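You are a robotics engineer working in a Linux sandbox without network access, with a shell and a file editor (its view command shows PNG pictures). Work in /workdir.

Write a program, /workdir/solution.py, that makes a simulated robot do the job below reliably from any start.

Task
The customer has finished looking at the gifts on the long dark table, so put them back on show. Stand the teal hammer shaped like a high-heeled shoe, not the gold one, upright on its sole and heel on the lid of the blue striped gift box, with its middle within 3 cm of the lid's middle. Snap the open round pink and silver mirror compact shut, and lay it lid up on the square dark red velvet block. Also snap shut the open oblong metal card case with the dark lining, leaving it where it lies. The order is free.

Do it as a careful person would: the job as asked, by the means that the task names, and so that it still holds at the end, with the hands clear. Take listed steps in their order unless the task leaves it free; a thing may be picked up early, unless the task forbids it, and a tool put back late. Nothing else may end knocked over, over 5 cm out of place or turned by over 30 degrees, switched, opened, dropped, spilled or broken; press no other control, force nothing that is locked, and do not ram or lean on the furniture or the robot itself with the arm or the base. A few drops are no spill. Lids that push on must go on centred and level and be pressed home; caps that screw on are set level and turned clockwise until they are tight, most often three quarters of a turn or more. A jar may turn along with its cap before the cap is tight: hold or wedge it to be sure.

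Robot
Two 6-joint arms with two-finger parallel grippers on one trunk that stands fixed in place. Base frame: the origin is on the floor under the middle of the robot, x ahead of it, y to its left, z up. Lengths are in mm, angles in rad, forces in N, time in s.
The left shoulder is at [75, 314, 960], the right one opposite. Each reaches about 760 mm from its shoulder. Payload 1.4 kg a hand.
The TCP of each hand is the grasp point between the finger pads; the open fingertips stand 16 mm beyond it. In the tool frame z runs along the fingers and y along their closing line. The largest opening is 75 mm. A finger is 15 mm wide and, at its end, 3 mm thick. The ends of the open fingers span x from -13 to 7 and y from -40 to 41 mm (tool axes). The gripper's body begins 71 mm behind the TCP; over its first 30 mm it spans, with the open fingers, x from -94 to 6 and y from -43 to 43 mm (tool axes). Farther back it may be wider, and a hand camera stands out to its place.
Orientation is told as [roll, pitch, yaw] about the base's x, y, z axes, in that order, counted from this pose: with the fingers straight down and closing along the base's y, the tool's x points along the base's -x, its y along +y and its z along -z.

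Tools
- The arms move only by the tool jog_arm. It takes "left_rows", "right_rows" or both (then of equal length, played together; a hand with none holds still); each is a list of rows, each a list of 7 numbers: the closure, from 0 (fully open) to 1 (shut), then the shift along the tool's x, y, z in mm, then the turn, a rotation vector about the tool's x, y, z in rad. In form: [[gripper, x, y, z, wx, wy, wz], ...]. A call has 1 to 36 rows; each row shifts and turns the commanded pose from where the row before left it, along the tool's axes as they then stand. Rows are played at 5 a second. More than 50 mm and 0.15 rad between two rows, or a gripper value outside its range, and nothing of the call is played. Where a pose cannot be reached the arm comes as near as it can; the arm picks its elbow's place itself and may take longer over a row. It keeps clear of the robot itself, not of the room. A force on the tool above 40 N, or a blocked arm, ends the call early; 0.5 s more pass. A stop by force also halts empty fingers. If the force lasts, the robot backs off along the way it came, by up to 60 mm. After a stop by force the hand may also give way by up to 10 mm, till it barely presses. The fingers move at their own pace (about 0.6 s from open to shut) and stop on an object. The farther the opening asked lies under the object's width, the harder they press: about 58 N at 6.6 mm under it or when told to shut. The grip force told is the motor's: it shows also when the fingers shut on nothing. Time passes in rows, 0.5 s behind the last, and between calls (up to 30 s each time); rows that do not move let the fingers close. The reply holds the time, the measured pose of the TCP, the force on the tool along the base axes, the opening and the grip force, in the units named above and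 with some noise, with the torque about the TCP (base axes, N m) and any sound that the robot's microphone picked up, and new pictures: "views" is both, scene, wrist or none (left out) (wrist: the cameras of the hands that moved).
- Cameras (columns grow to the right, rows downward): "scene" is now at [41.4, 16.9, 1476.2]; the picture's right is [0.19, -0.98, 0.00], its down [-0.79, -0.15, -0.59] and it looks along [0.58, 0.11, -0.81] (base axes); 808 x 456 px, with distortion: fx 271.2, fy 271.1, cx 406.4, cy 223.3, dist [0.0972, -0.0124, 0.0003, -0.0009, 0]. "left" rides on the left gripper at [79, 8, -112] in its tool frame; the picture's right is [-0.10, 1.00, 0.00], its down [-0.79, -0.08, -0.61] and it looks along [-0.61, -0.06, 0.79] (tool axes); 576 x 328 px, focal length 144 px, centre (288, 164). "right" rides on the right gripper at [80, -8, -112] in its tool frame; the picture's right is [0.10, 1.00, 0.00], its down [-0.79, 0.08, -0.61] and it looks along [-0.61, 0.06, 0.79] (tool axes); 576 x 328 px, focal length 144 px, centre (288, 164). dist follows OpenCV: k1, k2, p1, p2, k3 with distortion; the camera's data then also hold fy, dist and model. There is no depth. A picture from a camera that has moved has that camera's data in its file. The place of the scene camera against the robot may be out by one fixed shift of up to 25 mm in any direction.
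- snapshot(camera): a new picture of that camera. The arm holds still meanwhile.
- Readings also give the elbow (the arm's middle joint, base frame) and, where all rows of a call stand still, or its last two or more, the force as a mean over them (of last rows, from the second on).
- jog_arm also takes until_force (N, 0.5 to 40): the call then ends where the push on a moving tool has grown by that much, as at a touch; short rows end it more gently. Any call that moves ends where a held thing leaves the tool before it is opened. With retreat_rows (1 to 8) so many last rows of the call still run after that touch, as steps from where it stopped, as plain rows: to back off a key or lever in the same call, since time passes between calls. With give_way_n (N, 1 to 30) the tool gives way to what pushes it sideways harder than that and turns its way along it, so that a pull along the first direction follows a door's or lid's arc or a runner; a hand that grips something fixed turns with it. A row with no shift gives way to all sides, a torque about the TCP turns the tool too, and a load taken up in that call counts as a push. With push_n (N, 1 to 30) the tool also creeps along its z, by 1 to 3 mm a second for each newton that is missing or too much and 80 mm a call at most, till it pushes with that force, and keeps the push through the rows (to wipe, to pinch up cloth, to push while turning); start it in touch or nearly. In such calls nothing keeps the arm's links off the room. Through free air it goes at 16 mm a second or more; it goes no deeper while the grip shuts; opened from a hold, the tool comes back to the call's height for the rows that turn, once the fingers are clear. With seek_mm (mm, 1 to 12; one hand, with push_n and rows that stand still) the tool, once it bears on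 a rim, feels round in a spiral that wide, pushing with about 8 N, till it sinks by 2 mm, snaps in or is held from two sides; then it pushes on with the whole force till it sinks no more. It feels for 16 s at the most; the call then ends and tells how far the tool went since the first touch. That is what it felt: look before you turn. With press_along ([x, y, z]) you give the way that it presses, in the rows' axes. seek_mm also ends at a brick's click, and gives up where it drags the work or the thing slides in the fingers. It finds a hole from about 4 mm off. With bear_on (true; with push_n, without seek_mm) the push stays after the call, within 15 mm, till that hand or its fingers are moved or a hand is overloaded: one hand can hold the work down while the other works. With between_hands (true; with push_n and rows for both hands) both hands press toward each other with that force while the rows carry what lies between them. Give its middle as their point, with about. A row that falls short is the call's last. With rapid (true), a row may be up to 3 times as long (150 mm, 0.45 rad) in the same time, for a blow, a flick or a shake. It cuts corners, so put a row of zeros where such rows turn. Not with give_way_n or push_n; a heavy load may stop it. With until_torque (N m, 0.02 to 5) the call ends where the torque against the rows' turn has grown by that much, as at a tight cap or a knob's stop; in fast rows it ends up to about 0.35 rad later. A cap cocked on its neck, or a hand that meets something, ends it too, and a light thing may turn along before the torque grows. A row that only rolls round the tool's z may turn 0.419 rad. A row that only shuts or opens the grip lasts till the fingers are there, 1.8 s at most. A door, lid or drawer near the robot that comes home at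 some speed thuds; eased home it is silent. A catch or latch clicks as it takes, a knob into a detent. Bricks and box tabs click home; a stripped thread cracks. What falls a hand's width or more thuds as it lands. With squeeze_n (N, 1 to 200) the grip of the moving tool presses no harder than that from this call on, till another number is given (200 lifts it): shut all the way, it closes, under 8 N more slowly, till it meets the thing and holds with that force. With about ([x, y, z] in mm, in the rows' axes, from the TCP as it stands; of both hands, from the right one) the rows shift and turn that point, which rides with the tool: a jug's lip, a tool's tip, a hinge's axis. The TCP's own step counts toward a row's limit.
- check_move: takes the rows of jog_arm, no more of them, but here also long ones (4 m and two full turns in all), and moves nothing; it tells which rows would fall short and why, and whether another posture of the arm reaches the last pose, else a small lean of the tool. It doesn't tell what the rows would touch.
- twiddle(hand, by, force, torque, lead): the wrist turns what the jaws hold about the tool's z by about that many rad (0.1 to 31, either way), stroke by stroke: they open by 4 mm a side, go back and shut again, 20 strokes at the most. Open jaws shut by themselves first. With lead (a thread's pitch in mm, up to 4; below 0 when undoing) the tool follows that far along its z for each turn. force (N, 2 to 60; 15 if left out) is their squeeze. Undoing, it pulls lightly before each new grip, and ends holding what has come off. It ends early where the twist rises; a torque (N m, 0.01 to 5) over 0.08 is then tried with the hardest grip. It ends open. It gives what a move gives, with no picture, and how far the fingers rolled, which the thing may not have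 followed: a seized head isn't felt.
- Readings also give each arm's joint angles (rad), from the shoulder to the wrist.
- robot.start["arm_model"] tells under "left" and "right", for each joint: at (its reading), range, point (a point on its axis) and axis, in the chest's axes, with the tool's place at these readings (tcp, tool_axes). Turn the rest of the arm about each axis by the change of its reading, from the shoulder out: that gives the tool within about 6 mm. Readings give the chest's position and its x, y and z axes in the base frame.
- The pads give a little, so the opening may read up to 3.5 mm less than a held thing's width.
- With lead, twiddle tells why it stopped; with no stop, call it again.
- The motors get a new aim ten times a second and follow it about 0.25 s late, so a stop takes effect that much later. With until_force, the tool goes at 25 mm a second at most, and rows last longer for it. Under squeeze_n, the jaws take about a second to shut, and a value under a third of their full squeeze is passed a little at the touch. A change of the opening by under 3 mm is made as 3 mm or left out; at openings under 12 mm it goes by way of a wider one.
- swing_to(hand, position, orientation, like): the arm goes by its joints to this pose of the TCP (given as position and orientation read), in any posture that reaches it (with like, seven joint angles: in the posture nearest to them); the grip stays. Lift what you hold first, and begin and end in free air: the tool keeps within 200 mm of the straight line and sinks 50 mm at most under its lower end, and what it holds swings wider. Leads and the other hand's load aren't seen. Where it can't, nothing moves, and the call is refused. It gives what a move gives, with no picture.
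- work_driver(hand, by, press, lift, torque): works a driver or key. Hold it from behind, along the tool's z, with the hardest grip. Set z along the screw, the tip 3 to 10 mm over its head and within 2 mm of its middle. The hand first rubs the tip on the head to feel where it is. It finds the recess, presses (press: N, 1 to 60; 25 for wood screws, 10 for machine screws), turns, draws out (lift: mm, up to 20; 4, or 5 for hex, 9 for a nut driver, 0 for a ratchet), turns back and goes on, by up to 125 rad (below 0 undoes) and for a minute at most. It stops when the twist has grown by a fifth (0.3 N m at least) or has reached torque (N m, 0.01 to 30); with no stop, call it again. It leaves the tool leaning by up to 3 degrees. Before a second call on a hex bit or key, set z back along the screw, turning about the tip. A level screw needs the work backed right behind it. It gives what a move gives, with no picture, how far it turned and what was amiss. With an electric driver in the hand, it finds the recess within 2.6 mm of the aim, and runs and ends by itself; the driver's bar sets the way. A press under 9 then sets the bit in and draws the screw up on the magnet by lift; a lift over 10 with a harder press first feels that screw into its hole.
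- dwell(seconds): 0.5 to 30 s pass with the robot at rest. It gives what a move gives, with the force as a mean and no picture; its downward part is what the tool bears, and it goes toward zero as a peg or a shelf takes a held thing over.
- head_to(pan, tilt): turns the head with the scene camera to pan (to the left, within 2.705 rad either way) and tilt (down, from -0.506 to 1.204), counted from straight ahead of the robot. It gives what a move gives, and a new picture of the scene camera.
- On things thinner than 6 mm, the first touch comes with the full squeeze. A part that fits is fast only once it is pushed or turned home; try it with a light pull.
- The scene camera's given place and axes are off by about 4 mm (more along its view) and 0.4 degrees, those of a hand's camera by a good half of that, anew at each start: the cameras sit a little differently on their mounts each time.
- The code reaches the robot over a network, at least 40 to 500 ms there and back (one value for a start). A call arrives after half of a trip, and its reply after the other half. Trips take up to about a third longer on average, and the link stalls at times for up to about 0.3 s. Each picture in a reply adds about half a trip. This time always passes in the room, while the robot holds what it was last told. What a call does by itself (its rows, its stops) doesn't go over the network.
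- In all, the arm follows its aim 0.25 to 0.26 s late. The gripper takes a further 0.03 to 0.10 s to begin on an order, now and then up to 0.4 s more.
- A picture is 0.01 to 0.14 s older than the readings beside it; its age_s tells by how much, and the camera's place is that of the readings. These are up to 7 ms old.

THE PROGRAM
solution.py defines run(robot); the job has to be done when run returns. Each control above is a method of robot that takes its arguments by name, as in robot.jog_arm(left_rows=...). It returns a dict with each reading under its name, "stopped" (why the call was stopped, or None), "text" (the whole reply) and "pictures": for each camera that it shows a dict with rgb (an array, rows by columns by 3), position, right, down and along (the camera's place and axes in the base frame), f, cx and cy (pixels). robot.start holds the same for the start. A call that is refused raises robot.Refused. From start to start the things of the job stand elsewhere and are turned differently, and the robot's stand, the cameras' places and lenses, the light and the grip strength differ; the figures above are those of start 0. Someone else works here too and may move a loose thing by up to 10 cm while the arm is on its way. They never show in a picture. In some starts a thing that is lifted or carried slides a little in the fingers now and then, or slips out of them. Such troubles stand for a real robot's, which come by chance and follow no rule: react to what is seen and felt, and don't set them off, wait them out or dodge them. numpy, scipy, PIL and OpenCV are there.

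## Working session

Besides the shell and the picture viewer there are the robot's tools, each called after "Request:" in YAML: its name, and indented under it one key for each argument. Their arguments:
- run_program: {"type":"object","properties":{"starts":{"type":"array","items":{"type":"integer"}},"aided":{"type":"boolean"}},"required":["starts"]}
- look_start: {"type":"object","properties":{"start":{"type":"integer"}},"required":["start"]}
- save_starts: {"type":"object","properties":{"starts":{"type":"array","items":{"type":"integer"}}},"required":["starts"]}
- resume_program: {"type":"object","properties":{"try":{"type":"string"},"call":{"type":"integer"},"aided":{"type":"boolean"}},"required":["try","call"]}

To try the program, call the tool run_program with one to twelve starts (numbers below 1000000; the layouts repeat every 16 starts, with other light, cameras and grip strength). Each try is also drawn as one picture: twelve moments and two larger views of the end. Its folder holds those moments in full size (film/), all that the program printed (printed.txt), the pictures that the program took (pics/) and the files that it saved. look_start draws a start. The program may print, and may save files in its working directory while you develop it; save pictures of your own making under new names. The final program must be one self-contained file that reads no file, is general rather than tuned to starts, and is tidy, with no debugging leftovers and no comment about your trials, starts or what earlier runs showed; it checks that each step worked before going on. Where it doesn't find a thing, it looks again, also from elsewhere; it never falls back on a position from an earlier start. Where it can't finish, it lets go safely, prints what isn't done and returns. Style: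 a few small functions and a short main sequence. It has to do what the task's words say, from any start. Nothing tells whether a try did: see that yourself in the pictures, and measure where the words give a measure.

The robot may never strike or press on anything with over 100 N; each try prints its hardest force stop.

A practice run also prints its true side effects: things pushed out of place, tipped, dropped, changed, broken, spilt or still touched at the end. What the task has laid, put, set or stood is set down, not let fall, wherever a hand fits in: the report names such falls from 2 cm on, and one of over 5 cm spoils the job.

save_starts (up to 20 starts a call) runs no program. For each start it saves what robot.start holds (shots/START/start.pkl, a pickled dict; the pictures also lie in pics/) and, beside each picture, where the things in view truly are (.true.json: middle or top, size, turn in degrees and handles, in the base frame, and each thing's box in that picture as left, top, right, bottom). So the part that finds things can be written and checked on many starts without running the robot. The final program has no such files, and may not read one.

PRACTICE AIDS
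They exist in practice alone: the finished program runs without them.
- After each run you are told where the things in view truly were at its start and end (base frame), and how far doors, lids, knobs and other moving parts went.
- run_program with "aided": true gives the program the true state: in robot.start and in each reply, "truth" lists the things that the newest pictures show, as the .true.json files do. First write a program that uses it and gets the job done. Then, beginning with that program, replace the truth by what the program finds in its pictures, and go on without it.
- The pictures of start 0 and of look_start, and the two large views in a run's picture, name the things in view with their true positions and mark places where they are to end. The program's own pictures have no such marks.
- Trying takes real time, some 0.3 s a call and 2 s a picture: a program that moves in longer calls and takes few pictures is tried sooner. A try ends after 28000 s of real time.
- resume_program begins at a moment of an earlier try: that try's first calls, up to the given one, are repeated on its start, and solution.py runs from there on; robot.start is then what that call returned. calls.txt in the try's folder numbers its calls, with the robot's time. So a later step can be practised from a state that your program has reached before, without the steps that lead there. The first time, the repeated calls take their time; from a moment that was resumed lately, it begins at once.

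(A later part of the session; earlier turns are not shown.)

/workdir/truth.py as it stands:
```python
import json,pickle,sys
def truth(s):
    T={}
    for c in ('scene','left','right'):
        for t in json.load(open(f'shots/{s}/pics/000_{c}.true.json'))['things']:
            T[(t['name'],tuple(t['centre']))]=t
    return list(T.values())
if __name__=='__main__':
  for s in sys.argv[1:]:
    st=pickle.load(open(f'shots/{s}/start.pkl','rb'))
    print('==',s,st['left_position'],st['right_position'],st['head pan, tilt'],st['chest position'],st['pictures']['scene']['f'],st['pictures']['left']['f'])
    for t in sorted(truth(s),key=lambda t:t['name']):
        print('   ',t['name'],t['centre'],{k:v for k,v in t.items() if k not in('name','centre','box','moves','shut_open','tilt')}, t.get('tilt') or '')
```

View /workdir/v/scenes0.png

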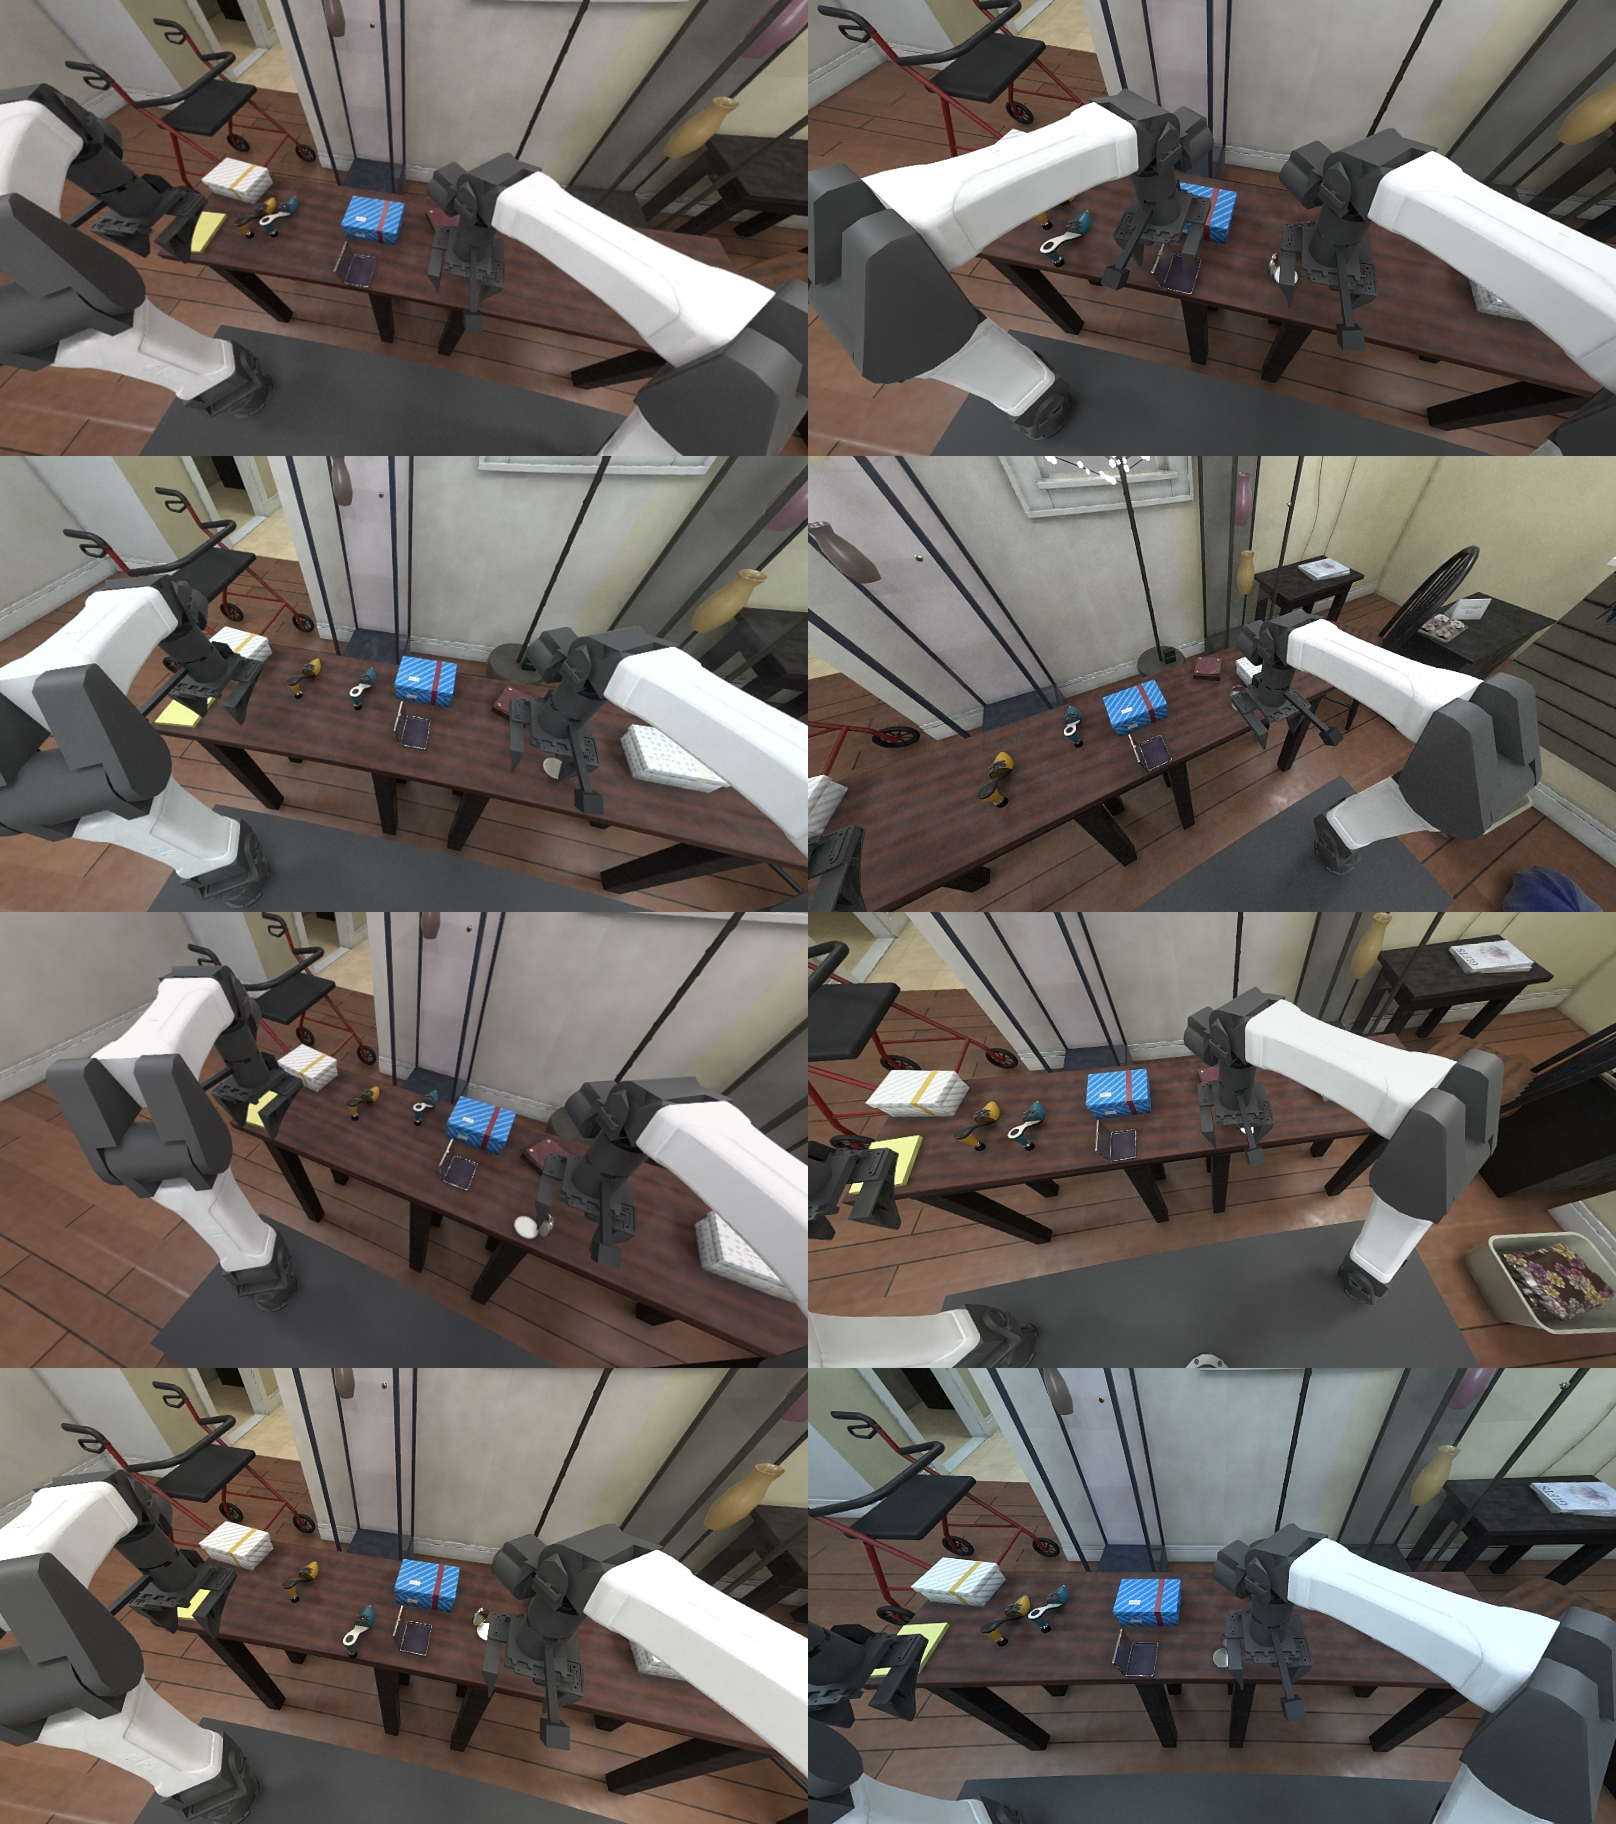

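View /workdir/v/scenes1.png

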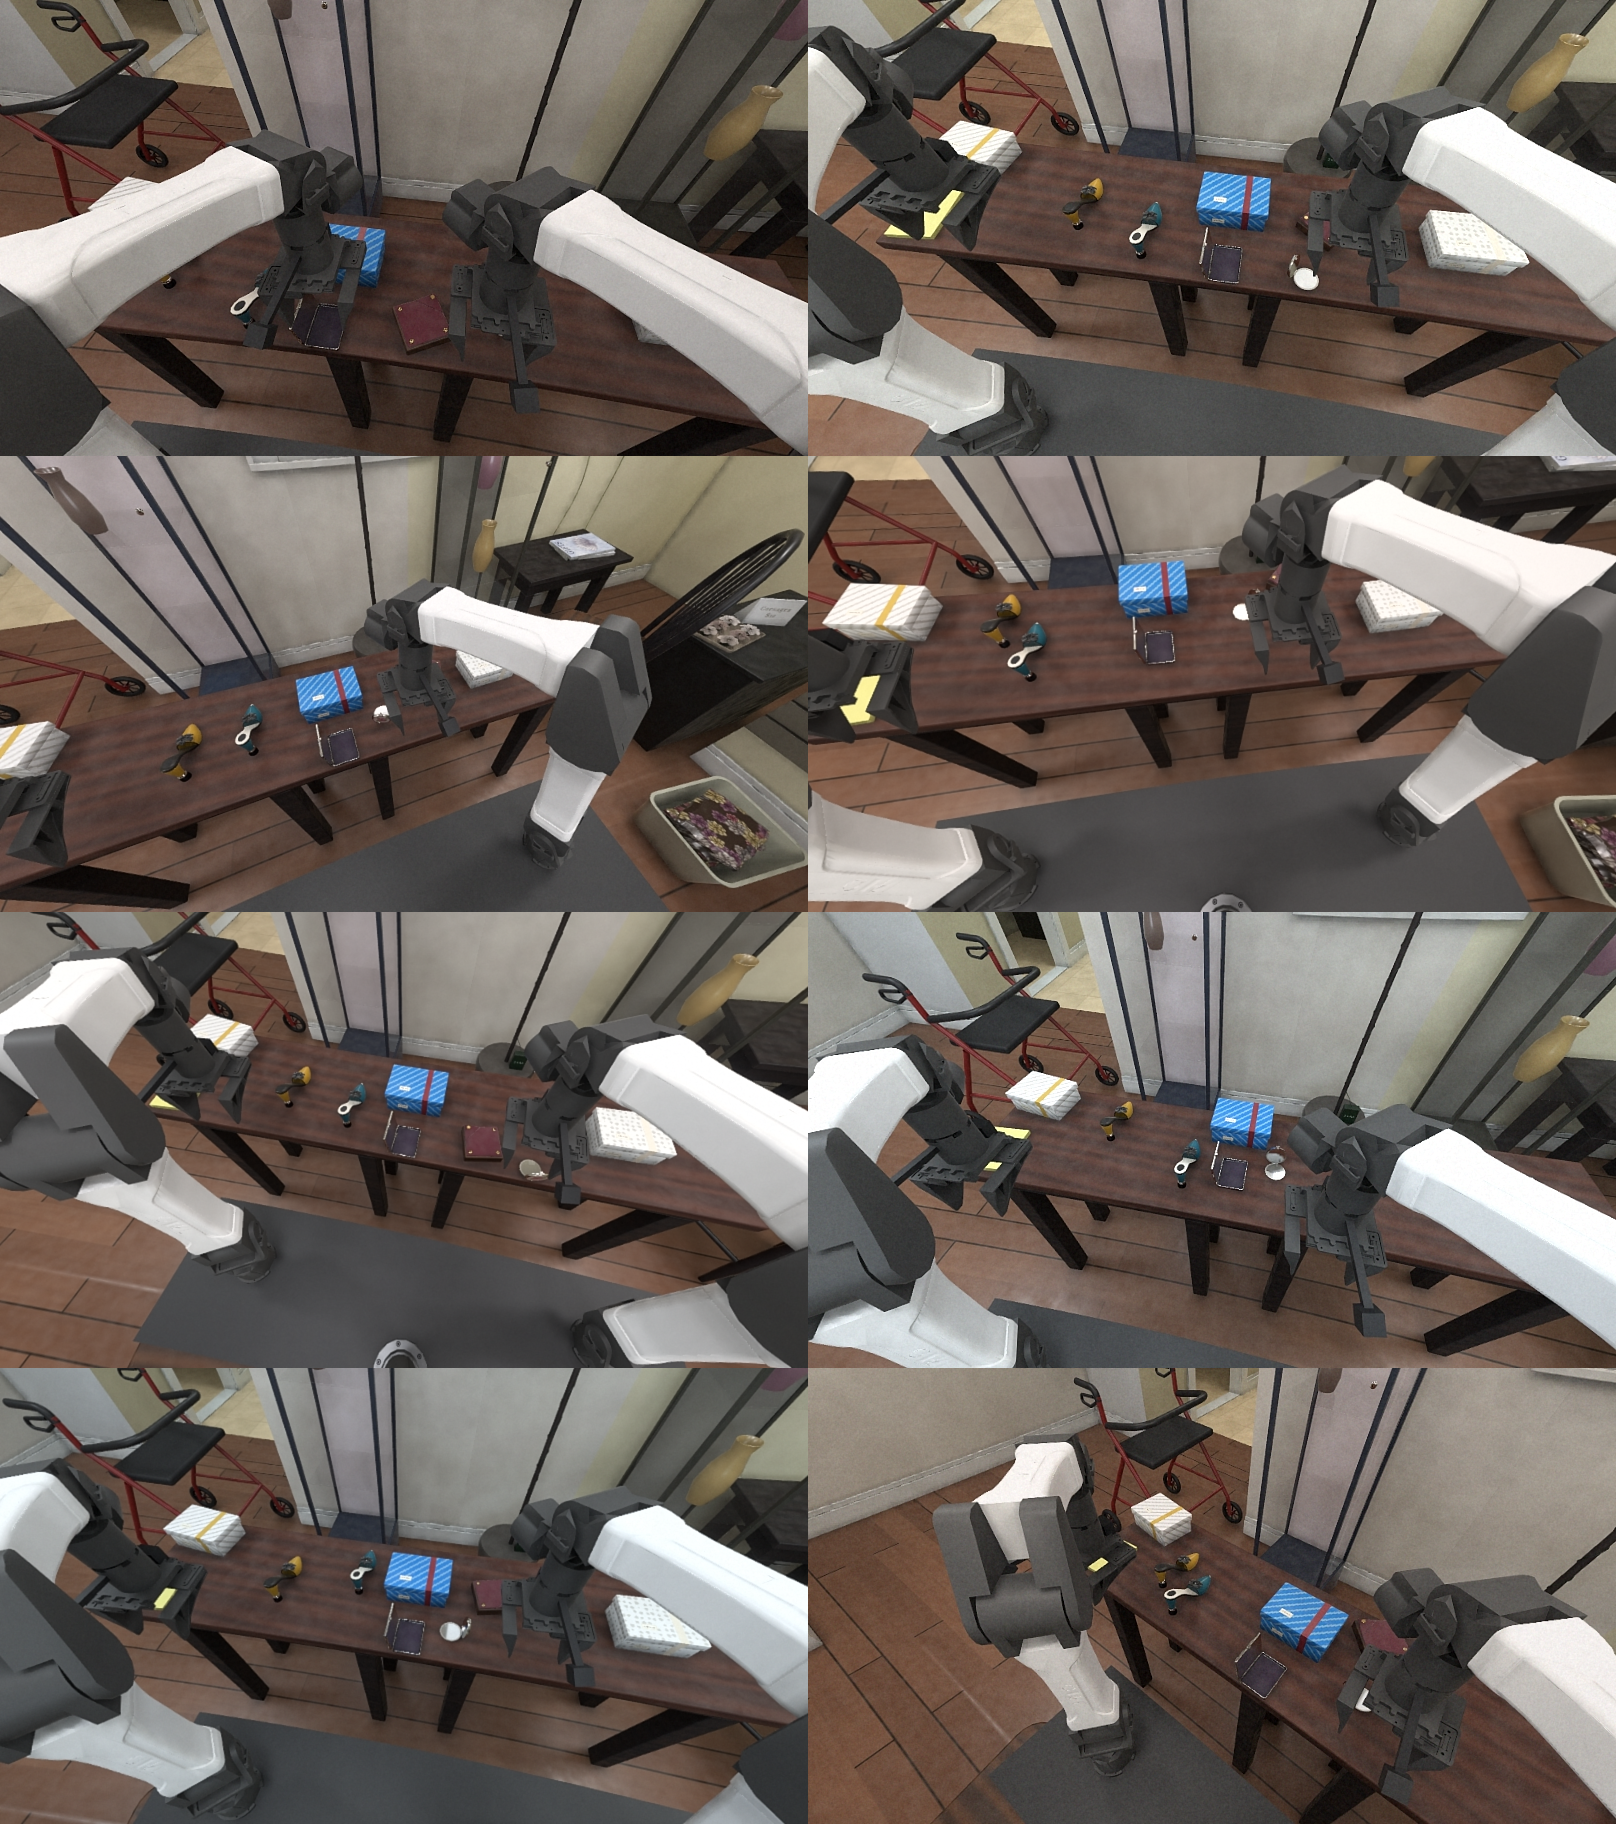

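```bash
mkdir -p /workdir/dev && cd /workdir/dev && cat > kin.py <<'E'
import numpy as np
from scipy.spatial.transform import Rotation as Rot
from scipy.optimize import least_squares
DOWN=np.diag([-1.,1.,-1.])
def rv(v): return Rot.from_rotvec(v).as_matrix()
def rpy2R(o): return Rot.from_euler('xyz',o).as_matrix()@DOWN
def R2rpy(R): return Rot.from_matrix(R@DOWN).as_euler('xyz')
class Kin:
    def __init__(s,start,side):
        m=start['arm_model'][side]
        s.idx=[0,1,3,4,5,6]
        s.at=np.array(m['at'])[s.idx]; s.rng=np.array(m['range'])[s.idx]
        c=np.array(start['chest position'])
        s.pt=np.array(m['point'])[s.idx]+c; s.ax=np.array(m['axis'])[s.idx]
        s.ax/=np.linalg.norm(s.ax,axis=1)[:,None]
        s.tcp=np.array(m['tcp'])+c; s.R=Rot.from_matrix(np.array(m['tool_axes']).T).as_matrix()
    def fk(s,q,jac=False):
        R=np.eye(3);t=np.zeros(3);A=[];P=[]
        for a,p,d in zip(s.ax,s.pt,np.asarray(q)-s.at):
            A.append(R@a);P.append(R@p+t)
            Ri=rv(a*d); t=t+R@(p-Ri@p); R=R@Ri
        p=R@s.tcp+t
        if jac:
            A=np.array(A);P=np.array(P)
            return p,R@s.R,np.vstack([np.cross(A,p-P).T,A.T]),P
        return p,R@s.R
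    def ik(s,p,R,q0=None,n=60):
        q=np.array(s.at if q0 is None else q0,float)
        W=np.array([1,1,1,200,200,200.])
        for i in range(n):
            pp,RR,J,_=s.fk(q,True)
            e=np.r_[p-pp,Rot.from_matrix(R@RR.T).as_rotvec()]*W
            if np.linalg.norm(e)<.1: break
            J=J*W[:,None]
            dq=np.linalg.solve(J.T@J+100*np.eye(6),J.T@e)
            q=np.clip(q+dq*min(1,.4/abs(dq).max()),s.rng[:,0],s.rng[:,1])
        return q,np.linalg.norm(e)
def tool(head,tilt,roll=0):
    return rv([0,0,head])@rv([0,-tilt,0])@DOWN@rv([0,0,roll])
E
cat > reach.py <<'E'
import pickle,sys;sys.path.insert(0,'/workdir')
import os;os.chdir('/workdir')
from kin import *
from truth import truth
st=pickle.load(open('shots/0/start.pkl','rb'))
K={s:Kin(st,s) for s in('left','right')}
for s in K:
    q=np.array(st[s+'_joint angles'])[K[s].idx]; p,R=K[s].fk(q); print(p,R2rpy(R),st[s+'_position'],st[s+'_orientation'])
def mt(k,p,head=None,roll=0):
    if head is None: head=np.arctan2(p[1]-k.pt[0][1],p[0]-60)
    ok=[]
    for t in range(0,91,5):
        q,e=k.ik(np.array(p,float),tool(head,np.radians(t),roll))
        if e<1 and q[2]>0.3: ok.append(t)
    return (ok[0],ok[-1]) if ok else None
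for s in range(16):
    T=truth(s);g=lambda n:[t for t in T if t['name']==n]
    h=min(g('shoe hammer'),key=lambda t:t['centre'][1])['centre'];b=[t for t in g('stock box lid') if t['size'][0]==168][0]['centre']
    c=g('mirror compact')[0]['centre'];pl=g('velvet plinth')[0]['centre'];cc=g('card case')[0]['centre']
    print(s,'pick',mt(K['left'],[h[0],h[1],810],0),'place',[mt(K['left'],[b[0],b[1],900],np.radians(-a)) for a in(45,60,75)],'comp',mt(K['right'],[c[0],c[1],775]),mt(K['right'],[c[0],c[1],840]),'pl',mt(K['right'],[pl[0],pl[1],820]),'case',mt(K['left'],[cc[0],cc[1],790]),mt(K['left'],[cc[0],cc[1]+60,860]),mt(K['right'],[cc[0],cc[1],790]))
E
python3 reach.py
```

```text
[ 227.37206371  497.76668128 1028.60801153] [0.01068806 0.00349166 0.00208243] [227.3, 497.8, 1028.7] [0.01, 0.003, 0.002]
[268.93112537 -52.75332101 996.46686588] [ 0.00169939 -0.00908193  0.00199745] [268.6, -52.9, 996.2] [0.002, -0.007, 0.002]
0 pick (5, 85) place [(10, 90), (10, 90), (10, 90)] comp (0, 70) (0, 80) pl (35, 90) case (0, 65) (0, 70) (30, 90)
1 pick (0, 75) place [(10, 90), (10, 90), (10, 90)] comp (0, 75) (0, 80) pl (10, 85) case (0, 65) (0, 70) (25, 90)
2 pick (10, 85) place [(35, 90), (40, 90), (50, 90)] comp (0, 65) (0, 75) pl (15, 85) case (0, 75) (0, 80) (15, 85)
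3 pick (45, 90) place [(55, 90), (60, 90), (70, 90)] comp (0, 75) (0, 80) pl (45, 90) case (20, 85) (15, 90) (0, 80)
4 pick (35, 90) place [(45, 90), (55, 90), (65, 90)] comp (0, 70) (0, 75) pl (30, 90) case (5, 80) (0, 85) (25, 90)
5 pick (15, 85) place [(40, 90), (45, 90), (60, 90)] comp (0, 70) (0, 80) pl (40, 90) case (0, 75) (0, 80) (35, 90)
6 pick (0, 75) place [(40, 90), (45, 90), (55, 90)] comp (5, 80) (10, 85) pl (30, 90) case (0, 75) (0, 80) (20, 85)
7 pick (20, 90) place [(25, 90), (25, 90), (35, 90)] comp (0, 75) (0, 80) pl (40, 90) case (0, 70) (0, 75) (35, 90)
8 pick (0, 70) place [(10, 90), (10, 90), (5, 90)] comp (0, 70) (0, 75) pl (0, 80) case (0, 65) (0, 70) (30, 90)
9 pick (0, 75) place [(35, 90), (35, 90), (45, 90)] comp (0, 70) (0, 75) pl (10, 85) case (0, 75) (0, 80) (5, 80)
10 pick (10, 85) place [(35, 90), (40, 90), (45, 90)] comp (0, 75) (0, 80) pl (15, 85) case (0, 75) (0, 80) (0, 80)
11 pick (5, 80) place [(50, 90), (60, 90), (75, 90)] comp (20, 85) (25, 90) pl (35, 90) case (5, 80) (5, 85) (30, 90)
12 pick (0, 80) place [(30, 90), (35, 90), (40, 90)] comp (0, 65) (0, 70) pl (0, 75) case (0, 70) (0, 80) (15, 85)
13 pick (10, 85) place [(65, 90), (75, 90), None] comp (30, 90) (30, 90) pl (45, 90) case (15, 85) (15, 90) (35, 90)
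14 pick (20, 90) place [(30, 90), (30, 90), (40, 90)] comp (5, 80) (5, 85) pl (20, 90) case (0, 70) (0, 80) (15, 85)
15 pick (0, 80) place [(10, 90), (10, 90), (10, 90)] comp (10, 80) (10, 85) pl (45, 90) case (0, 65) (0, 70) (30, 90)
```

```bash
cd /workdir/dev && cat > exp_base.py <<'E'
import pickle
LOG=[]
class Rec:
    def __init__(s,robot): s.r=robot; s.start=robot.start; s.Refused=robot.Refused; s.last=robot.start; LOG.append(('start',{},robot.start))
    def __getattr__(s,n):
        f=getattr(s.r,n)
        def g(**k):
            o=f(**k); LOG.append((n,k,o))
            if 'left_position' in o: s.last=o
            return o
        return g
def dump():
    pickle.dump(LOG,open('log.pkl','wb'))
class Arm:
    def __init__(s,robot,side):
        s.r=robot;s.side=side;s.k=Kin(robot.start,side);s.grip=0.
        s.p,s.R=s.pose()
    def pose(s):
        o=s.r.last
        return np.array(o[s.side+'_position']),rpy2R(o[s.side+'_orientation'])
    def rows(s,p,R,step=40,astep=.13,n=None):
        p=np.array(p,float)
        w=Rot.from_matrix(s.R.T@R).as_rotvec(); d=p-s.p
        if n is None: n=int(max(1,np.ceil(max(np.linalg.norm(d)/step,np.linalg.norm(w)/astep))))
        out=[]
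        for i in range(n):
            out.append([s.grip,*(s.R.T@d/n),*(w/n)]); s.R=s.R@rv(w/n)
        s.p=p
        return [[float(x) for x in r] for r in out]
    def go(s,p,R=None,step=40,hold=0,**k):
        rows=s.rows(p,s.R if R is None else R,step)+[[s.grip,0,0,0,0,0,0]]*hold
        o=s.r.jog_arm(**{s.side+'_rows':rows},**k)
        pp,RR=s.pose()
        print(s.side,'t',o['time'],'cmd',np.round(s.p,1),'err',np.round(pp-s.p,1),np.round(np.degrees(Rot.from_matrix(RR@s.R.T).as_rotvec()),1),'F',o[s.side+'_force'],'w',o[s.side+'_width'],o['stopped'])
        return o
def find(o,name):
    return [t for t in o['truth'] if t['name']==name]
E
cat > e1.py <<'E'
def run(robot):
    r=Rec(robot)
    try:
        print(type(r.start['truth']), str(r.start['truth'])[:600])
        L=Arm(r,'left');R=Arm(r,'right')
        for i in range(3): R.go(R.p,hold=1)
        L.go([200,560,1040],tool(1.0,0)); R.go([200,-560,1040],tool(-1.0,0))
        o=r.head_to(pan=0.1,tilt=0.95); print(o['text'])
        h=np.array([522,503,798.]);cc=np.array([380,202,765.]);c=np.array([442,-105,763.]);pl=np.array([601,-16,790.])
        R.go(c+[0,0,200],tool(.4,.3),views='both')
        R.go(c+[0,0,100],tool(.4,.3),views='both')
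        R.go(c+[0,-20,60],tool(.4,.3),views='wrist')
        R.go(c+[0,-50,40],tool(1.0,.5),views='wrist')
        R.go(c+[0,-50,120],tool(1.0,.5),views='wrist')
        R.go(pl+[-20,-20,80],tool(.5,.7),views='wrist')
        R.go([350,-300,1000],tool(0,0.2)); R.go([200,-560,1040],tool(-1.0,0))
        L.go(h+[-100,0,150],tool(0,.6),views='both')
        L.go(h+[-40,0,80],tool(0,.6),views='both')
        L.go(h+[0,0,70],tool(0,.3),views='wrist')
        L.go(h+[-10,-60,100],tool(1.0,.4),views='wrist')
        L.go(h+[-10,-70,20],tool(1.4,.4),views='wrist')
        L.go(h+[-10,-70,150],tool(1.4,.4))
        L.go(cc+[0,0,180],tool(-.3,.3),views='both')
        L.go(cc+[0,0,110],tool(-.3,.3),views='wrist')
        L.go(cc+[0,60,110],tool(-1.2,.3),views='wrist')
    finally: dump()
E
cat > mk.sh <<'E'
#!/bin/bash
cd /workdir/dev; cat "$@" > ../solution.py; python3 -m py_compile ../solution.py && wc -l ../solution.py
E
chmod +x mk.sh; ./mk.sh kin.py exp_base.py e1.py
```

```text
102 ../solution.py
```

Request:
run_program:
  starts: [0]
  aided: true

```text
start 0: the program ran to its end; ended at 46 s after 23 calls; force stops 0; side effects: none; picture: runs/002_start0/film.png
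truly, at the start (base frame, mm): shoe hammer middle [522.0, 503.0, 798.0], turned 0.0 degrees; stock box lid middle [540.0, 202.0, 823.0], turned -90.0 degrees; pink mirror compact lid middle [453.0, -72.0, 793.0], turned to 100.1 degrees (shut 0.0, open 115.0); mirror compact middle [442.0, -105.0, 763.0], turned -19.0 degrees; velvet plinth middle [601.0, -16.0, 775.0], turned -152.0 degrees; teal card case lid middle [380.0, 245.0, 803.0], turned to 100.0 degrees (shut 0.0, open 115.0); shoe hammer middle [505.0, 572.0, 798.0], turned 0.0 degrees; card case middle [380.0, 202.0, 765.0], turned -90.0 degrees; velvet corner middle [589.0, -58.0, 791.0], turned to 14.0 degrees (shut 0.0, open 26.0); order pad middle [420.0, 726.0, 766.0], turned -86.0 degrees; stock box middle [540.0, 202.0, 794.0], turned -90.0 degrees
truly, at the end (base frame, mm): shoe hammer middle [522.0, 503.0, 798.0], turned 0.0 degrees; stock box lid middle [540.0, 202.0, 823.0], turned -90.0 degrees; pink mirror compact lid middle [453.0, -72.0, 793.0], turned to 100.1 degrees (shut 0.0, open 115.0); mirror compact middle [442.0, -105.0, 763.0], turned -19.0 degrees; velvet plinth middle [601.0, -16.0, 775.0], turned -152.0 degrees; teal card case lid middle [380.0, 245.0, 803.0], turned to 100.0 degrees (shut 0.0, open 115.0); card case middle [380.0, 202.0, 765.0], turned -90.0 degrees; stock box middle [540.0, 202.0, 794.0], turned -90.0 degrees; stock box lid middle [500.0, -526.0, 815.0], turned -89.0 degrees; stock box middle [500.0, -526.0, 790.0], turned -89.0 degrees
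truly, parts that move: pink mirror compact lid turns from 0 (shut) to 115 (open) degrees: 100.1 at the start, 100.1 to 100.1 on the way, 100.1 at the end; teal card case lid turns from 0 (shut) to 115 (open) degrees: 100 at the start, 100 to 100 on the way, 100 at the end; velvet corner turns from 0 (shut) to 26 (open) degrees: 14 at the start, 14 to 14 on the way, 14 at the end; brass tack slides from 0 (shut) to 9 (open) mm: 0 at the start, 0 to 0 on the way, 0 at the end
ce: [-0.1, -0.4, -0.8]
left_moment: [0.02, -0.01, 0.01]
left_width: 74.9
left_finger_force: 0.2
left_joint angles: [-0.887, 0.164, 0.0, 1.438, 1.532, 1.581, -0.456]
left_elbow: [100.0, 348.9, 1220.1]
right_position: [207.1, -509.8, 1033.3]
right_orientation: [-0.002, -0.016, -0.906]
right_force: [-1.9, 2.3, -2.7]
right_moment: [-0.06, -0.08, -0.03]
right_width: 74.9
right_finger_force: 0.0
right_joint angles: [-0.951, 0.112, 0.0, 1.492, 1.522, 1.573, -0.045]
right_elbow: [89.1, -339.9, 1222.0]
chest position: [0.1, -0.1, 959.9]
chest axes: [[1.0, 0.0, 0.0], [0.0, 1.0, 0.0], [0.0, 0.0, 1.0]]
head pan, tilt: [0.101, 0.948]
right t 13.1 cmd [ 442. -105.  963.] err [-36.8  68.6  -4.7] [ 0.3 -0.6  4.9] F [-7.4, -8.5, -3.4] w 74.9 None
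right t 14.8 cmd [ 442. -105.  863.] err [-35.   69.6  -1.4] [ 0.3 -0.7  4.9] F [-1.3, -0.8, 1.1] w 74.9 None
right t 16.2 cmd [ 442. -125.  823.] err [-32.5  70.8  -1.2] [-0.1 -0.9  5. ] F [1.2, 1.6, 2.2] w 74.9 None
right t 18.1 cmd [ 442. -155.  803.] err [-33.   68.1 -12.8] [-0.9  0.4  5.2] F [0.1, 1.5, -1.1] w 74.9 None
right t 19.5 cmd [ 442. -155.  883.] err [-33.7  67.3 -12.6] [-0.8  0.2  5.3] F [2.8, 2.5, -2.2] w 74.9 None
right t 21.3 cmd [581. -36. 870.] err [-43.5  79.8  -2.7] [ 0.3 -0.8  5.7] F [-8.5, -6.7, -0.4] w 74.9 None
right t 24.2 cmd [ 350. -300. 1000.] err [-15.7  62.5  -7.6] [-0.3 -0.5  5.2] F [3.4, 2.2, 1.5] w 74.9 None
right t 26.6 cmd [ 200. -560. 1040.] err [ 5.5 50.9 -5.4] [-0.5 -0.7  5.3] F [-2.4, 5.1, -4.0] w 74.9 None
left t 29.2 cmd [422. 503. 948.] err [ -48.6 -141.7   -5.9] [  0.9   0.1 -31.4] F [0.8, 1.2, 3.2] w 74.9 None
left t 30.8 cmd [482. 503. 878.] err [ -57.3 -174.7   -5.6] [  0.8  -0.4 -32.3] F [-1.7, -0.3, 2.7] w 74.9 None
left t 32.4 cmd [522. 503. 868.] err [ -66.1 -196.4   -8.4] [  0.6  -0.6 -32.2] F [-6.0, 0.1, -0.1] w 74.9 None
left t 34.9 cmd [512. 443. 898.] err [ -93.3 -182.4  -13.4] [  0.5   0.3 -32.4] F [3.9, 0.4, -1.0] w 74.9 None
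left t 36.6 cmd [512. 433. 818.] err [ -97.8 -180.4   -7.2] [  0.1  -0.4 -32.2] F [0.1, 0.1, 3.0] w 74.9 None
left t 38.2 cmd [512. 433. 948.] err [-101.7 -180.7  -17. ] [  0.1   1.1 -32.4] F [-2.8, 1.4, -2.7] w 74.9 None
left t 41.8 cmd [380. 202. 945.] err [-200.8  -77.5  -11. ] [  0.4  -0.2 -31.7] F [4.0, -3.5, 1.8] w 74.9 None
left t 43.3 cmd [380. 202. 875.] err [-202.   -76.3    5.5] [  0.3  -0.2 -31.8] F [-1.6, 0.7, 0.6] w 74.9 None
left t 45.6 cmd [380. 262. 875.] err [-172.6  -83.7    1.5] [  0.8   0.2 -32.5] F [-4.3, 0.3, -1.8] w 74.9 None
```

```bash
cd /workdir; ls runs/002_start0 runs/002_start0/pics | head -70; head -12 runs/002_start0/printed.txt | cut -c1-400; cat runs/002_start0/calls.txt | cut -c1-200 | head; python3 -c "
import pickle
L=pickle.load(open('runs/002_start0/log.pkl','rb'))
print(L[4][2]['text']);print(L[5][2]['text']); print(L[4][2].keys())"
```

```text
runs/002_start0:
calls.txt
film
film.png
log.pkl
pics
printed.txt
solution.py

runs/002_start0/pics:
000_left.json
000_left.png
000_right.json
000_right.png
000_scene.json
000_scene.png
007_scene.json
007_scene.png
008_right.json
008_right.png
008_scene.json
008_scene.png
009_right.json
009_right.png
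009_scene.json
009_scene.png
010_right.json
010_right.png
011_right.json
011_right.png
012_right.json
012_right.png
013_right.json
013_right.png
018_left.json
018_left.png
018_scene.json
018_scene.png
019_left.json
019_left.png
019_scene.json
019_scene.png
020_left.json
020_left.png
021_left.json
021_left.png
022_left.json
022_left.png
025_left.json
025_left.png
025_scene.json
025_scene.png
026_left.json
026_left.png
027_left.json
027_left.png
<class 'list'> [{'name': 'shoe hammer', 'centre': [522.0, 503.0, 798.0], 'size': [168.0, 47.0, 76.0], 'yaw': 0.0, 'tilt': 0, 'foot_top_z': [760.0, 836.0]}, {'name': 'stock box lid', 'centre': [540.0, 202.0, 823.0], 'size': [168.0, 118.0, 20.0], 'yaw': -90.0, 'tilt': 0, 'foot_top_z': [813.0, 833.0]}, {'name': 'pink mirror compact lid', 'centre': [453.0, -72.0, 793.0], 'handles': [[455.0, -67.0, 822
right t 1.1 cmd [268.6 -52.9 996.2] err [0.1 0.  0. ] [ 0.  -0.1 -0. ] F [0.9, 0.3, -0.8] w 74.9 None
right t 2.3 cmd [268.6 -52.9 996.2] err [ 0.1  0.  -0.1] [-0.1 -0.1 -0. ] F [-0.2, 0.6, 1.1] w 74.9 None
right t 3.4 cmd [268.6 -52.9 996.2] err [ 0.1  0.  -0.1] [-0.1 -0.1 -0. ] F [0.2, 0.4, -0.2] w 74.9 None
left t 5.0 cmd [ 200.  560. 1040.] err [ 15.8 -35.6  -7.5] [  0.7   0.3 -32.6] F [1.7, 1.0, 1.8] w 74.9 None
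right t 8.1 cmd [ 200. -560. 1040.] err [ 7.  50.3 -6.7] [-0.8 -0.4  5.4] F [-2.9, 3.8, -3.8] w 74.9 None
time: 9.4
left_position: [215.8, 524.3, 1032.4]
left_orientation: [0.012, -0.002, 0.431]
left_force: [-0.1, -0.4, -0.8]
left_moment: [0.02, -0.01, 0.01]
left_width: 74.9
1 1.1 s jog_arm
2 2.3 s jog_arm
3 3.4 s jog_arm
4 5.0 s jog_arm
5 8.1 s jog_arm
6 9.4 s head_to
7 13.1 s jog_arm
8 14.8 s jog_arm
9 16.2 s jog_arm
10 18.1 s jog_arm
time: 5.0
left_position: [215.8, 524.4, 1032.5]
left_orientation: [0.012, -0.004, 0.431]
left_force: [1.7, 1.0, 1.8]
left_moment: [-0.06, -0.03, -0.06]
left_width: 74.9
left_finger_force: 0.1
left_joint angles: [-0.887, 0.164, 0.0, 1.438, 1.531, 1.581, -0.456]
left_elbow: [100.0, 348.9, 1220.1]
left hand out of reach, approached as far as the arm can: row 4 (row 4: joint 4 at its end (1 is at the shoulder); short by 5.0 mm and 0.07 rad)
right_position: [268.7, -52.9, 996.1]
right_orientation: [0.0, -0.009, 0.002]
right_force: [0.1, 0.0, -0.4]
right_moment: [0.01, -0.02, 0.01]
right_width: 74.9
right_finger_force: 0.0
right_joint angles: [0.777, 0.312, 0.0, 1.396, 1.426, 1.576, 0.775]
right_elbow: [131.9, -228.9, 1211.1]
left joints allow a turn about the tool's z of: [1.571, -2.618]
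chest position: [0.1, -0.1, 959.9]
chest axes: [[1.0, 0.0, 0.0], [0.0, 1.0, 0.0], [0.0, 0.0, 1.0]]
head pan, tilt: [0.192, 0.937]
time: 8.1
left_position: [215.8, 524.3, 1032.4]
left_orientation: [0.012, -0.002, 0.431]
left_force: [-0.2, -0.5, -0.2]
left_moment: [0.0, 0.01, -0.04]
left_width: 74.9
left_finger_force: 0.1
left_joint angles: [-0.887, 0.164, 0.0, 1.438, 1.532, 1.581, -0.456]
left_elbow: [100.0, 348.9, 1220.1]
right_position: [207.0, -509.7, 1033.3]
right_orientation: [-0.002, -0.016, -0.906]
right_force: [-2.9, 3.8, -3.8]
right_moment: [-0.09, -0.05, -0.05]
right_width: 74.9
right_finger_force: 0.1
right_joint angles: [-0.951, 0.112, 0.0, 1.492, 1.522, 1.573, -0.045]
right_elbow: [89.1, -339.9, 1222.0]
right hand out of reach, approached as far as the arm can: row 12 (row 12: joint 4 at its end (1 is at the shoulder); short by 11.0 mm and 0.017 rad)
right joints allow a turn about the tool's z of: [2.269, -2.094]
chest position: [0.1, -0.1, 959.9]
chest axes: [[1.0, -0.0001, 0.0], [0.0001, 1.0, 0.0], [0.0, 0.0, 1.0]]
head pan, tilt: [0.192, 0.937]
dict_keys(['stopped', 'text', 'time', 'left_position', 'left_orientation', 'left_force', 'left_moment', 'left_width', 'left_finger_force', 'left_joint angles', 'left_elbow', 'left hand out of reach, approached as far as the arm can', 'right_position', 'right_orientation', 'right_force', 'right_moment', 'right_width', 'right_finger_force', 'right_joint angles', 'right_elbow', "left joints allow a turn about the tool's z of", 'chest position', 'chest axes', 'head pan, tilt', 'truth', 'pictures'])
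```

View /workdir/runs/002_start0/film.png

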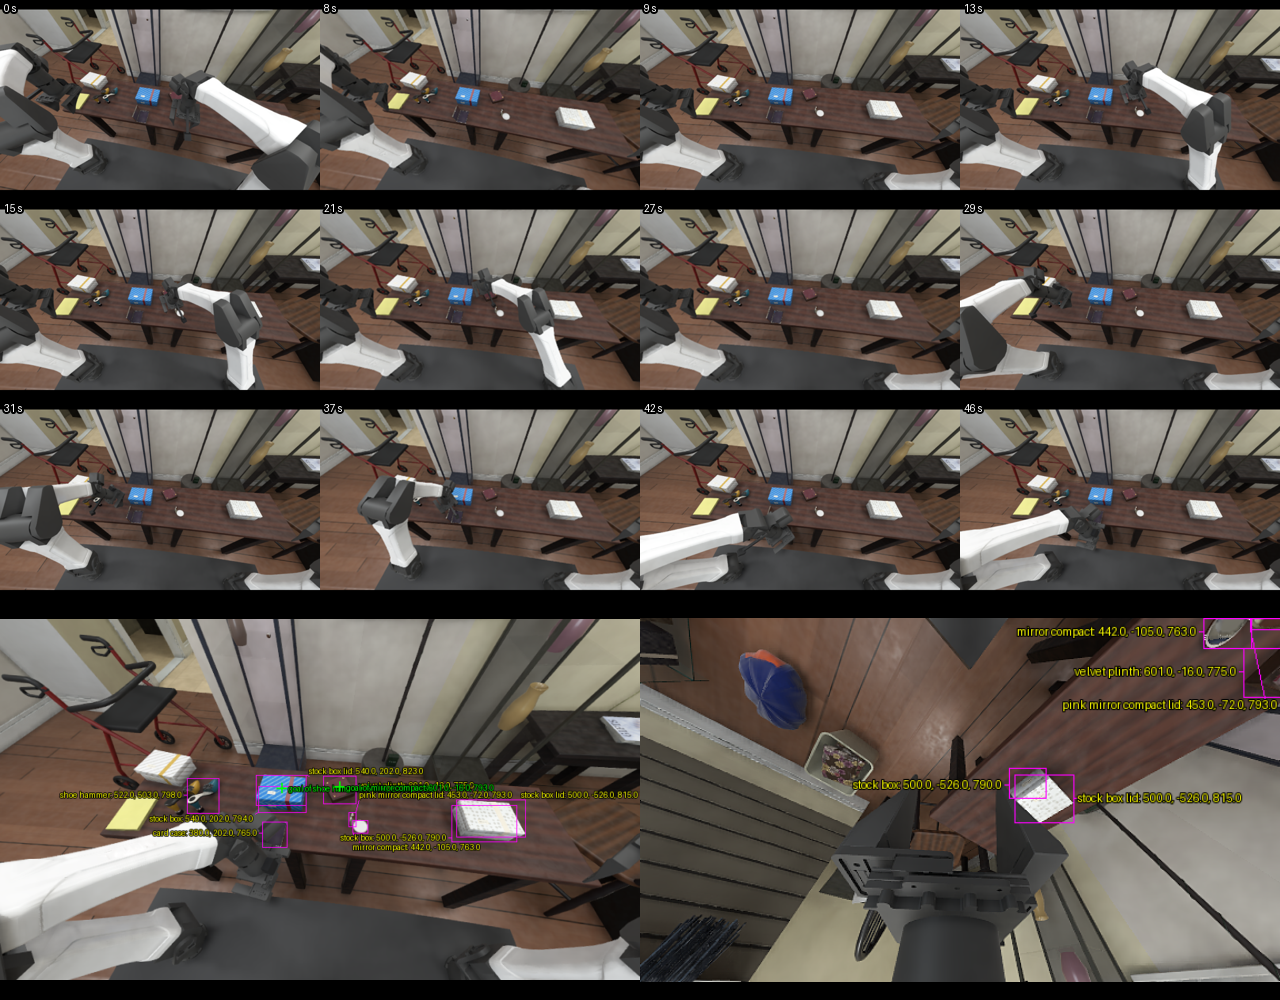

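```bash
cd /workdir/dev && cat >> exp_base.py <<'E'
def jgo(s,p,R,**k):
    q0,_=s.k.ik(s.p,s.R,np.array(s.r.last[s.side+'_joint angles'])[s.k.idx])
    q1,e=s.k.ik(np.array(p,float),R,q0)
    if e>1: print('UNREACHABLE',p,e); return
    n=int(max(1,np.ceil(abs(q1-q0).max()/.08)))
    rows=[]
    for i in range(1,n): rows+=s.rows(*s.k.fk(q0+(q1-q0)*i/n))
    rows+=s.rows(p,R)
    while len(rows)>36: s.r.jog_arm(**{s.side+'_rows':rows[:30]}); rows=rows[30:]
    o=s.r.jog_arm(**{s.side+'_rows':rows},**k)
    pp,RR=s.pose()
    print(s.side,'t',o['time'],'cmd',np.round(s.p,1),'err',np.round(pp-s.p,1),np.round(np.degrees(Rot.from_matrix(RR@s.R.T).as_rotvec()),1),'F',o[s.side+'_force'],o['stopped'],[v for k,v in o.items() if 'reach' in k])
    return o
Arm.jgo=jgo
E
cat > e1.py <<'E'
def run(robot):
    r=Rec(robot)
    try:
        L=Arm(r,'left');R=Arm(r,'right')
        L.jgo([200,580,1020],tool(1.0,0.2)); R.jgo([200,-580,1020],tool(-1.0,0.2))
        o=r.head_to(pan=0.1,tilt=0.95)
        h=np.array([522,503,798.]);cc=np.array([380,202,765.]);c=np.array([442,-105,763.]);pl=np.array([601,-16,790.])
        R.jgo(c+[0,0,200],tool(.4,.3),views='both')
        R.go(c+[0,0,100],tool(.4,.3),views='both')
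        R.go(c+[0,-20,60],tool(.4,.3),views='wrist')
        R.go(c+[0,-50,40],tool(1.0,.5),views='wrist')
        R.go(c+[0,-50,120],tool(1.0,.5),views='wrist')
        R.go(pl+[-20,-20,80],tool(.5,.7),views='wrist')
        R.go([350,-300,1000],tool(0,0.2)); R.jgo([200,-580,1020],tool(-1.0,0.2))
        L.jgo(h+[-100,0,150],tool(0,.6),views='both')
        L.go(h+[-40,0,80],tool(0,.6),views='both')
        L.go(h+[0,0,70],tool(0,.3),views='wrist')
        L.go(h+[-10,-60,100],tool(1.0,.4),views='wrist')
        L.go(h+[-10,-70,20],tool(1.4,.4),views='wrist')
        L.go(h+[-10,-70,150],tool(1.4,.4))
        L.jgo(cc+[0,0,180],tool(-.3,.3),views='both')
        L.go(cc+[0,0,110],tool(-.3,.3),views='wrist')
        L.go(cc+[0,60,110],tool(-1.2,.3),views='wrist')
    finally: dump()
E
./mk.sh kin.py exp_base.py e1.py
```

```text
114 ../solution.py
```

Request:
run_program:
  starts: [0]
  aided: true

```text
start 0: the program ran to its end; ended at 48 s after 20 calls; force stops 0; side effects: none; picture: runs/003_start0/film.png
truly, at the start (base frame, mm): shoe hammer middle [522.0, 503.0, 798.0], turned 0.0 degrees; stock box lid middle [540.0, 202.0, 823.0], turned -90.0 degrees; pink mirror compact lid middle [453.0, -72.0, 793.0], turned to 100.1 degrees (shut 0.0, open 115.0); mirror compact middle [442.0, -105.0, 763.0], turned -19.0 degrees; velvet plinth middle [601.0, -16.0, 775.0], turned -152.0 degrees; teal card case lid middle [380.0, 245.0, 803.0], turned to 100.0 degrees (shut 0.0, open 115.0); shoe hammer middle [505.0, 572.0, 798.0], turned 0.0 degrees; card case middle [380.0, 202.0, 765.0], turned -90.0 degrees; velvet corner middle [589.0, -58.0, 791.0], turned to 14.0 degrees (shut 0.0, open 26.0); order pad middle [420.0, 726.0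, 766.0], turned -86.0 degrees; stock box middle [540.0, 202.0, 794.0], turned -90.0 degrees
truly, at the end (base frame, mm): shoe hammer middle [522.0, 503.0, 798.0], turned 0.0 degrees; stock box lid middle [540.0, 202.0, 823.0], turned -90.0 degrees; pink mirror compact lid middle [477.0, -82.0, 793.0], turned to 100.1 degrees (shut 0.0, open 115.0); mirror compact middle [505.0, -103.0, 763.0], turned 54.0 degrees; velvet plinth middle [601.0, -16.0, 775.0], turned -152.0 degrees; teal card case lid middle [380.0, 245.0, 803.0], turned to 100.0 degrees (shut 0.0, open 115.0); card case middle [380.0, 202.0, 765.0], turned -90.0 degrees; stock box middle [540.0, 202.0, 794.0], turned -90.0 degrees; shoe hammer middle [505.0, 572.0, 798.0], turned 0.0 degrees; stock box lid middle [500.0, -526.0, 815.0], turned -89.0 degrees; stock box middle [500.0, -526.0, 790.0], turned -89.0 degrees; velvet corner middle [589.0, -58.0, 791.0], turned to 14.0 degrees (shut 0.0, open 26.0)
truly, parts that move: pink mirror compact lid turns from 0 (shut) to 115 (open) degrees: 100.1 at the start, 100.1 to 100.1 on the way, 100.1 at the end; teal card case lid turns from 0 (shut) to 115 (open) degrees: 100 at the start, 100 to 100 on the way, 100 at the end; velvet corner turns from 0 (shut) to 26 (open) degrees: 14 at the start, 14 to 14 on the way, 14 at the end; brass tack slides from 0 (shut) to 9 (open) mm: 0 at the start, 0 to 0 on the way, 0 at the end
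left t 2.5 cmd [ 200.  580. 1020.] err [-1.1 -2.  -0.2] [-0.1  0.5 -0.5] F [0.9, -0.3, -1.2] None []
right t 8.1 cmd [ 200. -580. 1020.] err [-0.3 -0.3 -0.7] [0.1 0.3 0.1] F [0.9, -1.0, 0.3] None []
right t 14.3 cmd [ 442. -105.  963.] err [-2.4 -0.1  2.2] [0.1 0.1 0.1] F [-7.7, -4.9, -2.6] None []
right t 15.9 cmd [ 442. -105.  863.] err [1.5 1.3 7.2] [ 0.4 -0.4  0.1] F [-2.6, -0.9, 1.8] w 74.9 None
right t 17.3 cmd [ 442. -125.  823.] err [1.5 1.3 6.7] [-0.1 -0.6 -0.3] F [2.2, 1.0, 2.0] w 74.9 None
right t 19.2 cmd [ 442. -155.  803.] err [-1.  -0.2 -4. ] [-0.6  0.6 -0.1] F [3.0, 1.8, -0.9] w 74.9 None
right t 20.5 cmd [ 442. -155.  883.] err [-0.8 -0.4 -5.2] [-0.5  0.3 -0.2] F [0.7, 0.6, -3.3] w 74.9 None
right t 22.4 cmd [581. -36. 870.] err [ 1.5 -1.9  6.6] [ 0.3 -0.4  0.1] F [1.4, 0.8, 0.7] w 74.9 None
right t 25.3 cmd [ 350. -300. 1000.] err [ 3.3  2.  -0.6] [ 0.2 -0.5 -0.1] F [6.6, 1.2, 3.4] w 74.9 None
right t 28.8 cmd [ 200. -580. 1020.] err [-0.5  0.5  0.8] [-0.3 -0.  -0.1] F [-1.3, 3.7, -2.9] None []
left t 31.5 cmd [422. 503. 948.] err [-0.5  1.1  4.4] [ 0.3 -0.2  0.5] F [2.1, 2.9, 1.2] None []
left t 33.1 cmd [482. 503. 878.] err [-3.7 -1.8  1.7] [-0.1 -0.  -0.1] F [-5.1, -3.1, -0.1] w 74.9 None
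left t 34.8 cmd [522. 503. 868.] err [-0.7  0.9  4.2] [ 0.3 -0.7 -0.3] F [-11.0, -4.7, -1.4] w 74.9 None
left t 37.2 cmd [512. 443. 898.] err [-2.   0.6 -8.8] [-0.7  1.1  0. ] F [-1.2, 0.2, -2.9] w 74.9 None
left t 38.9 cmd [512. 433. 818.] err [0.7 1.6 5.9] [-0.3 -0.5 -0.2] F [3.9, 1.3, 0.6] w 74.9 None
left t 40.6 cmd [512. 433. 948.] err [-0.8  0.5  0.2] [-0.3 -0.1 -0.2] F [-7.7, -1.0, -3.5] w 74.9 None
left t 44.4 cmd [380. 202. 945.] err [ 1.1  2.  -2.7] [0.4 0.5 0.5] F [3.1, -1.3, 1.2] None []
left t 45.8 cmd [380. 202. 875.] err [2.4 0.4 3.5] [ 0.  -0.5  0.3] F [-1.3, 1.7, 1.9] w 74.9 None
left t 48.0 cmd [380. 262. 875.] err [-1.  -1.3  0.4] [ 0.3 -0.3  0.1] F [-4.8, -0.5, 0.0] w 74.9 None
```

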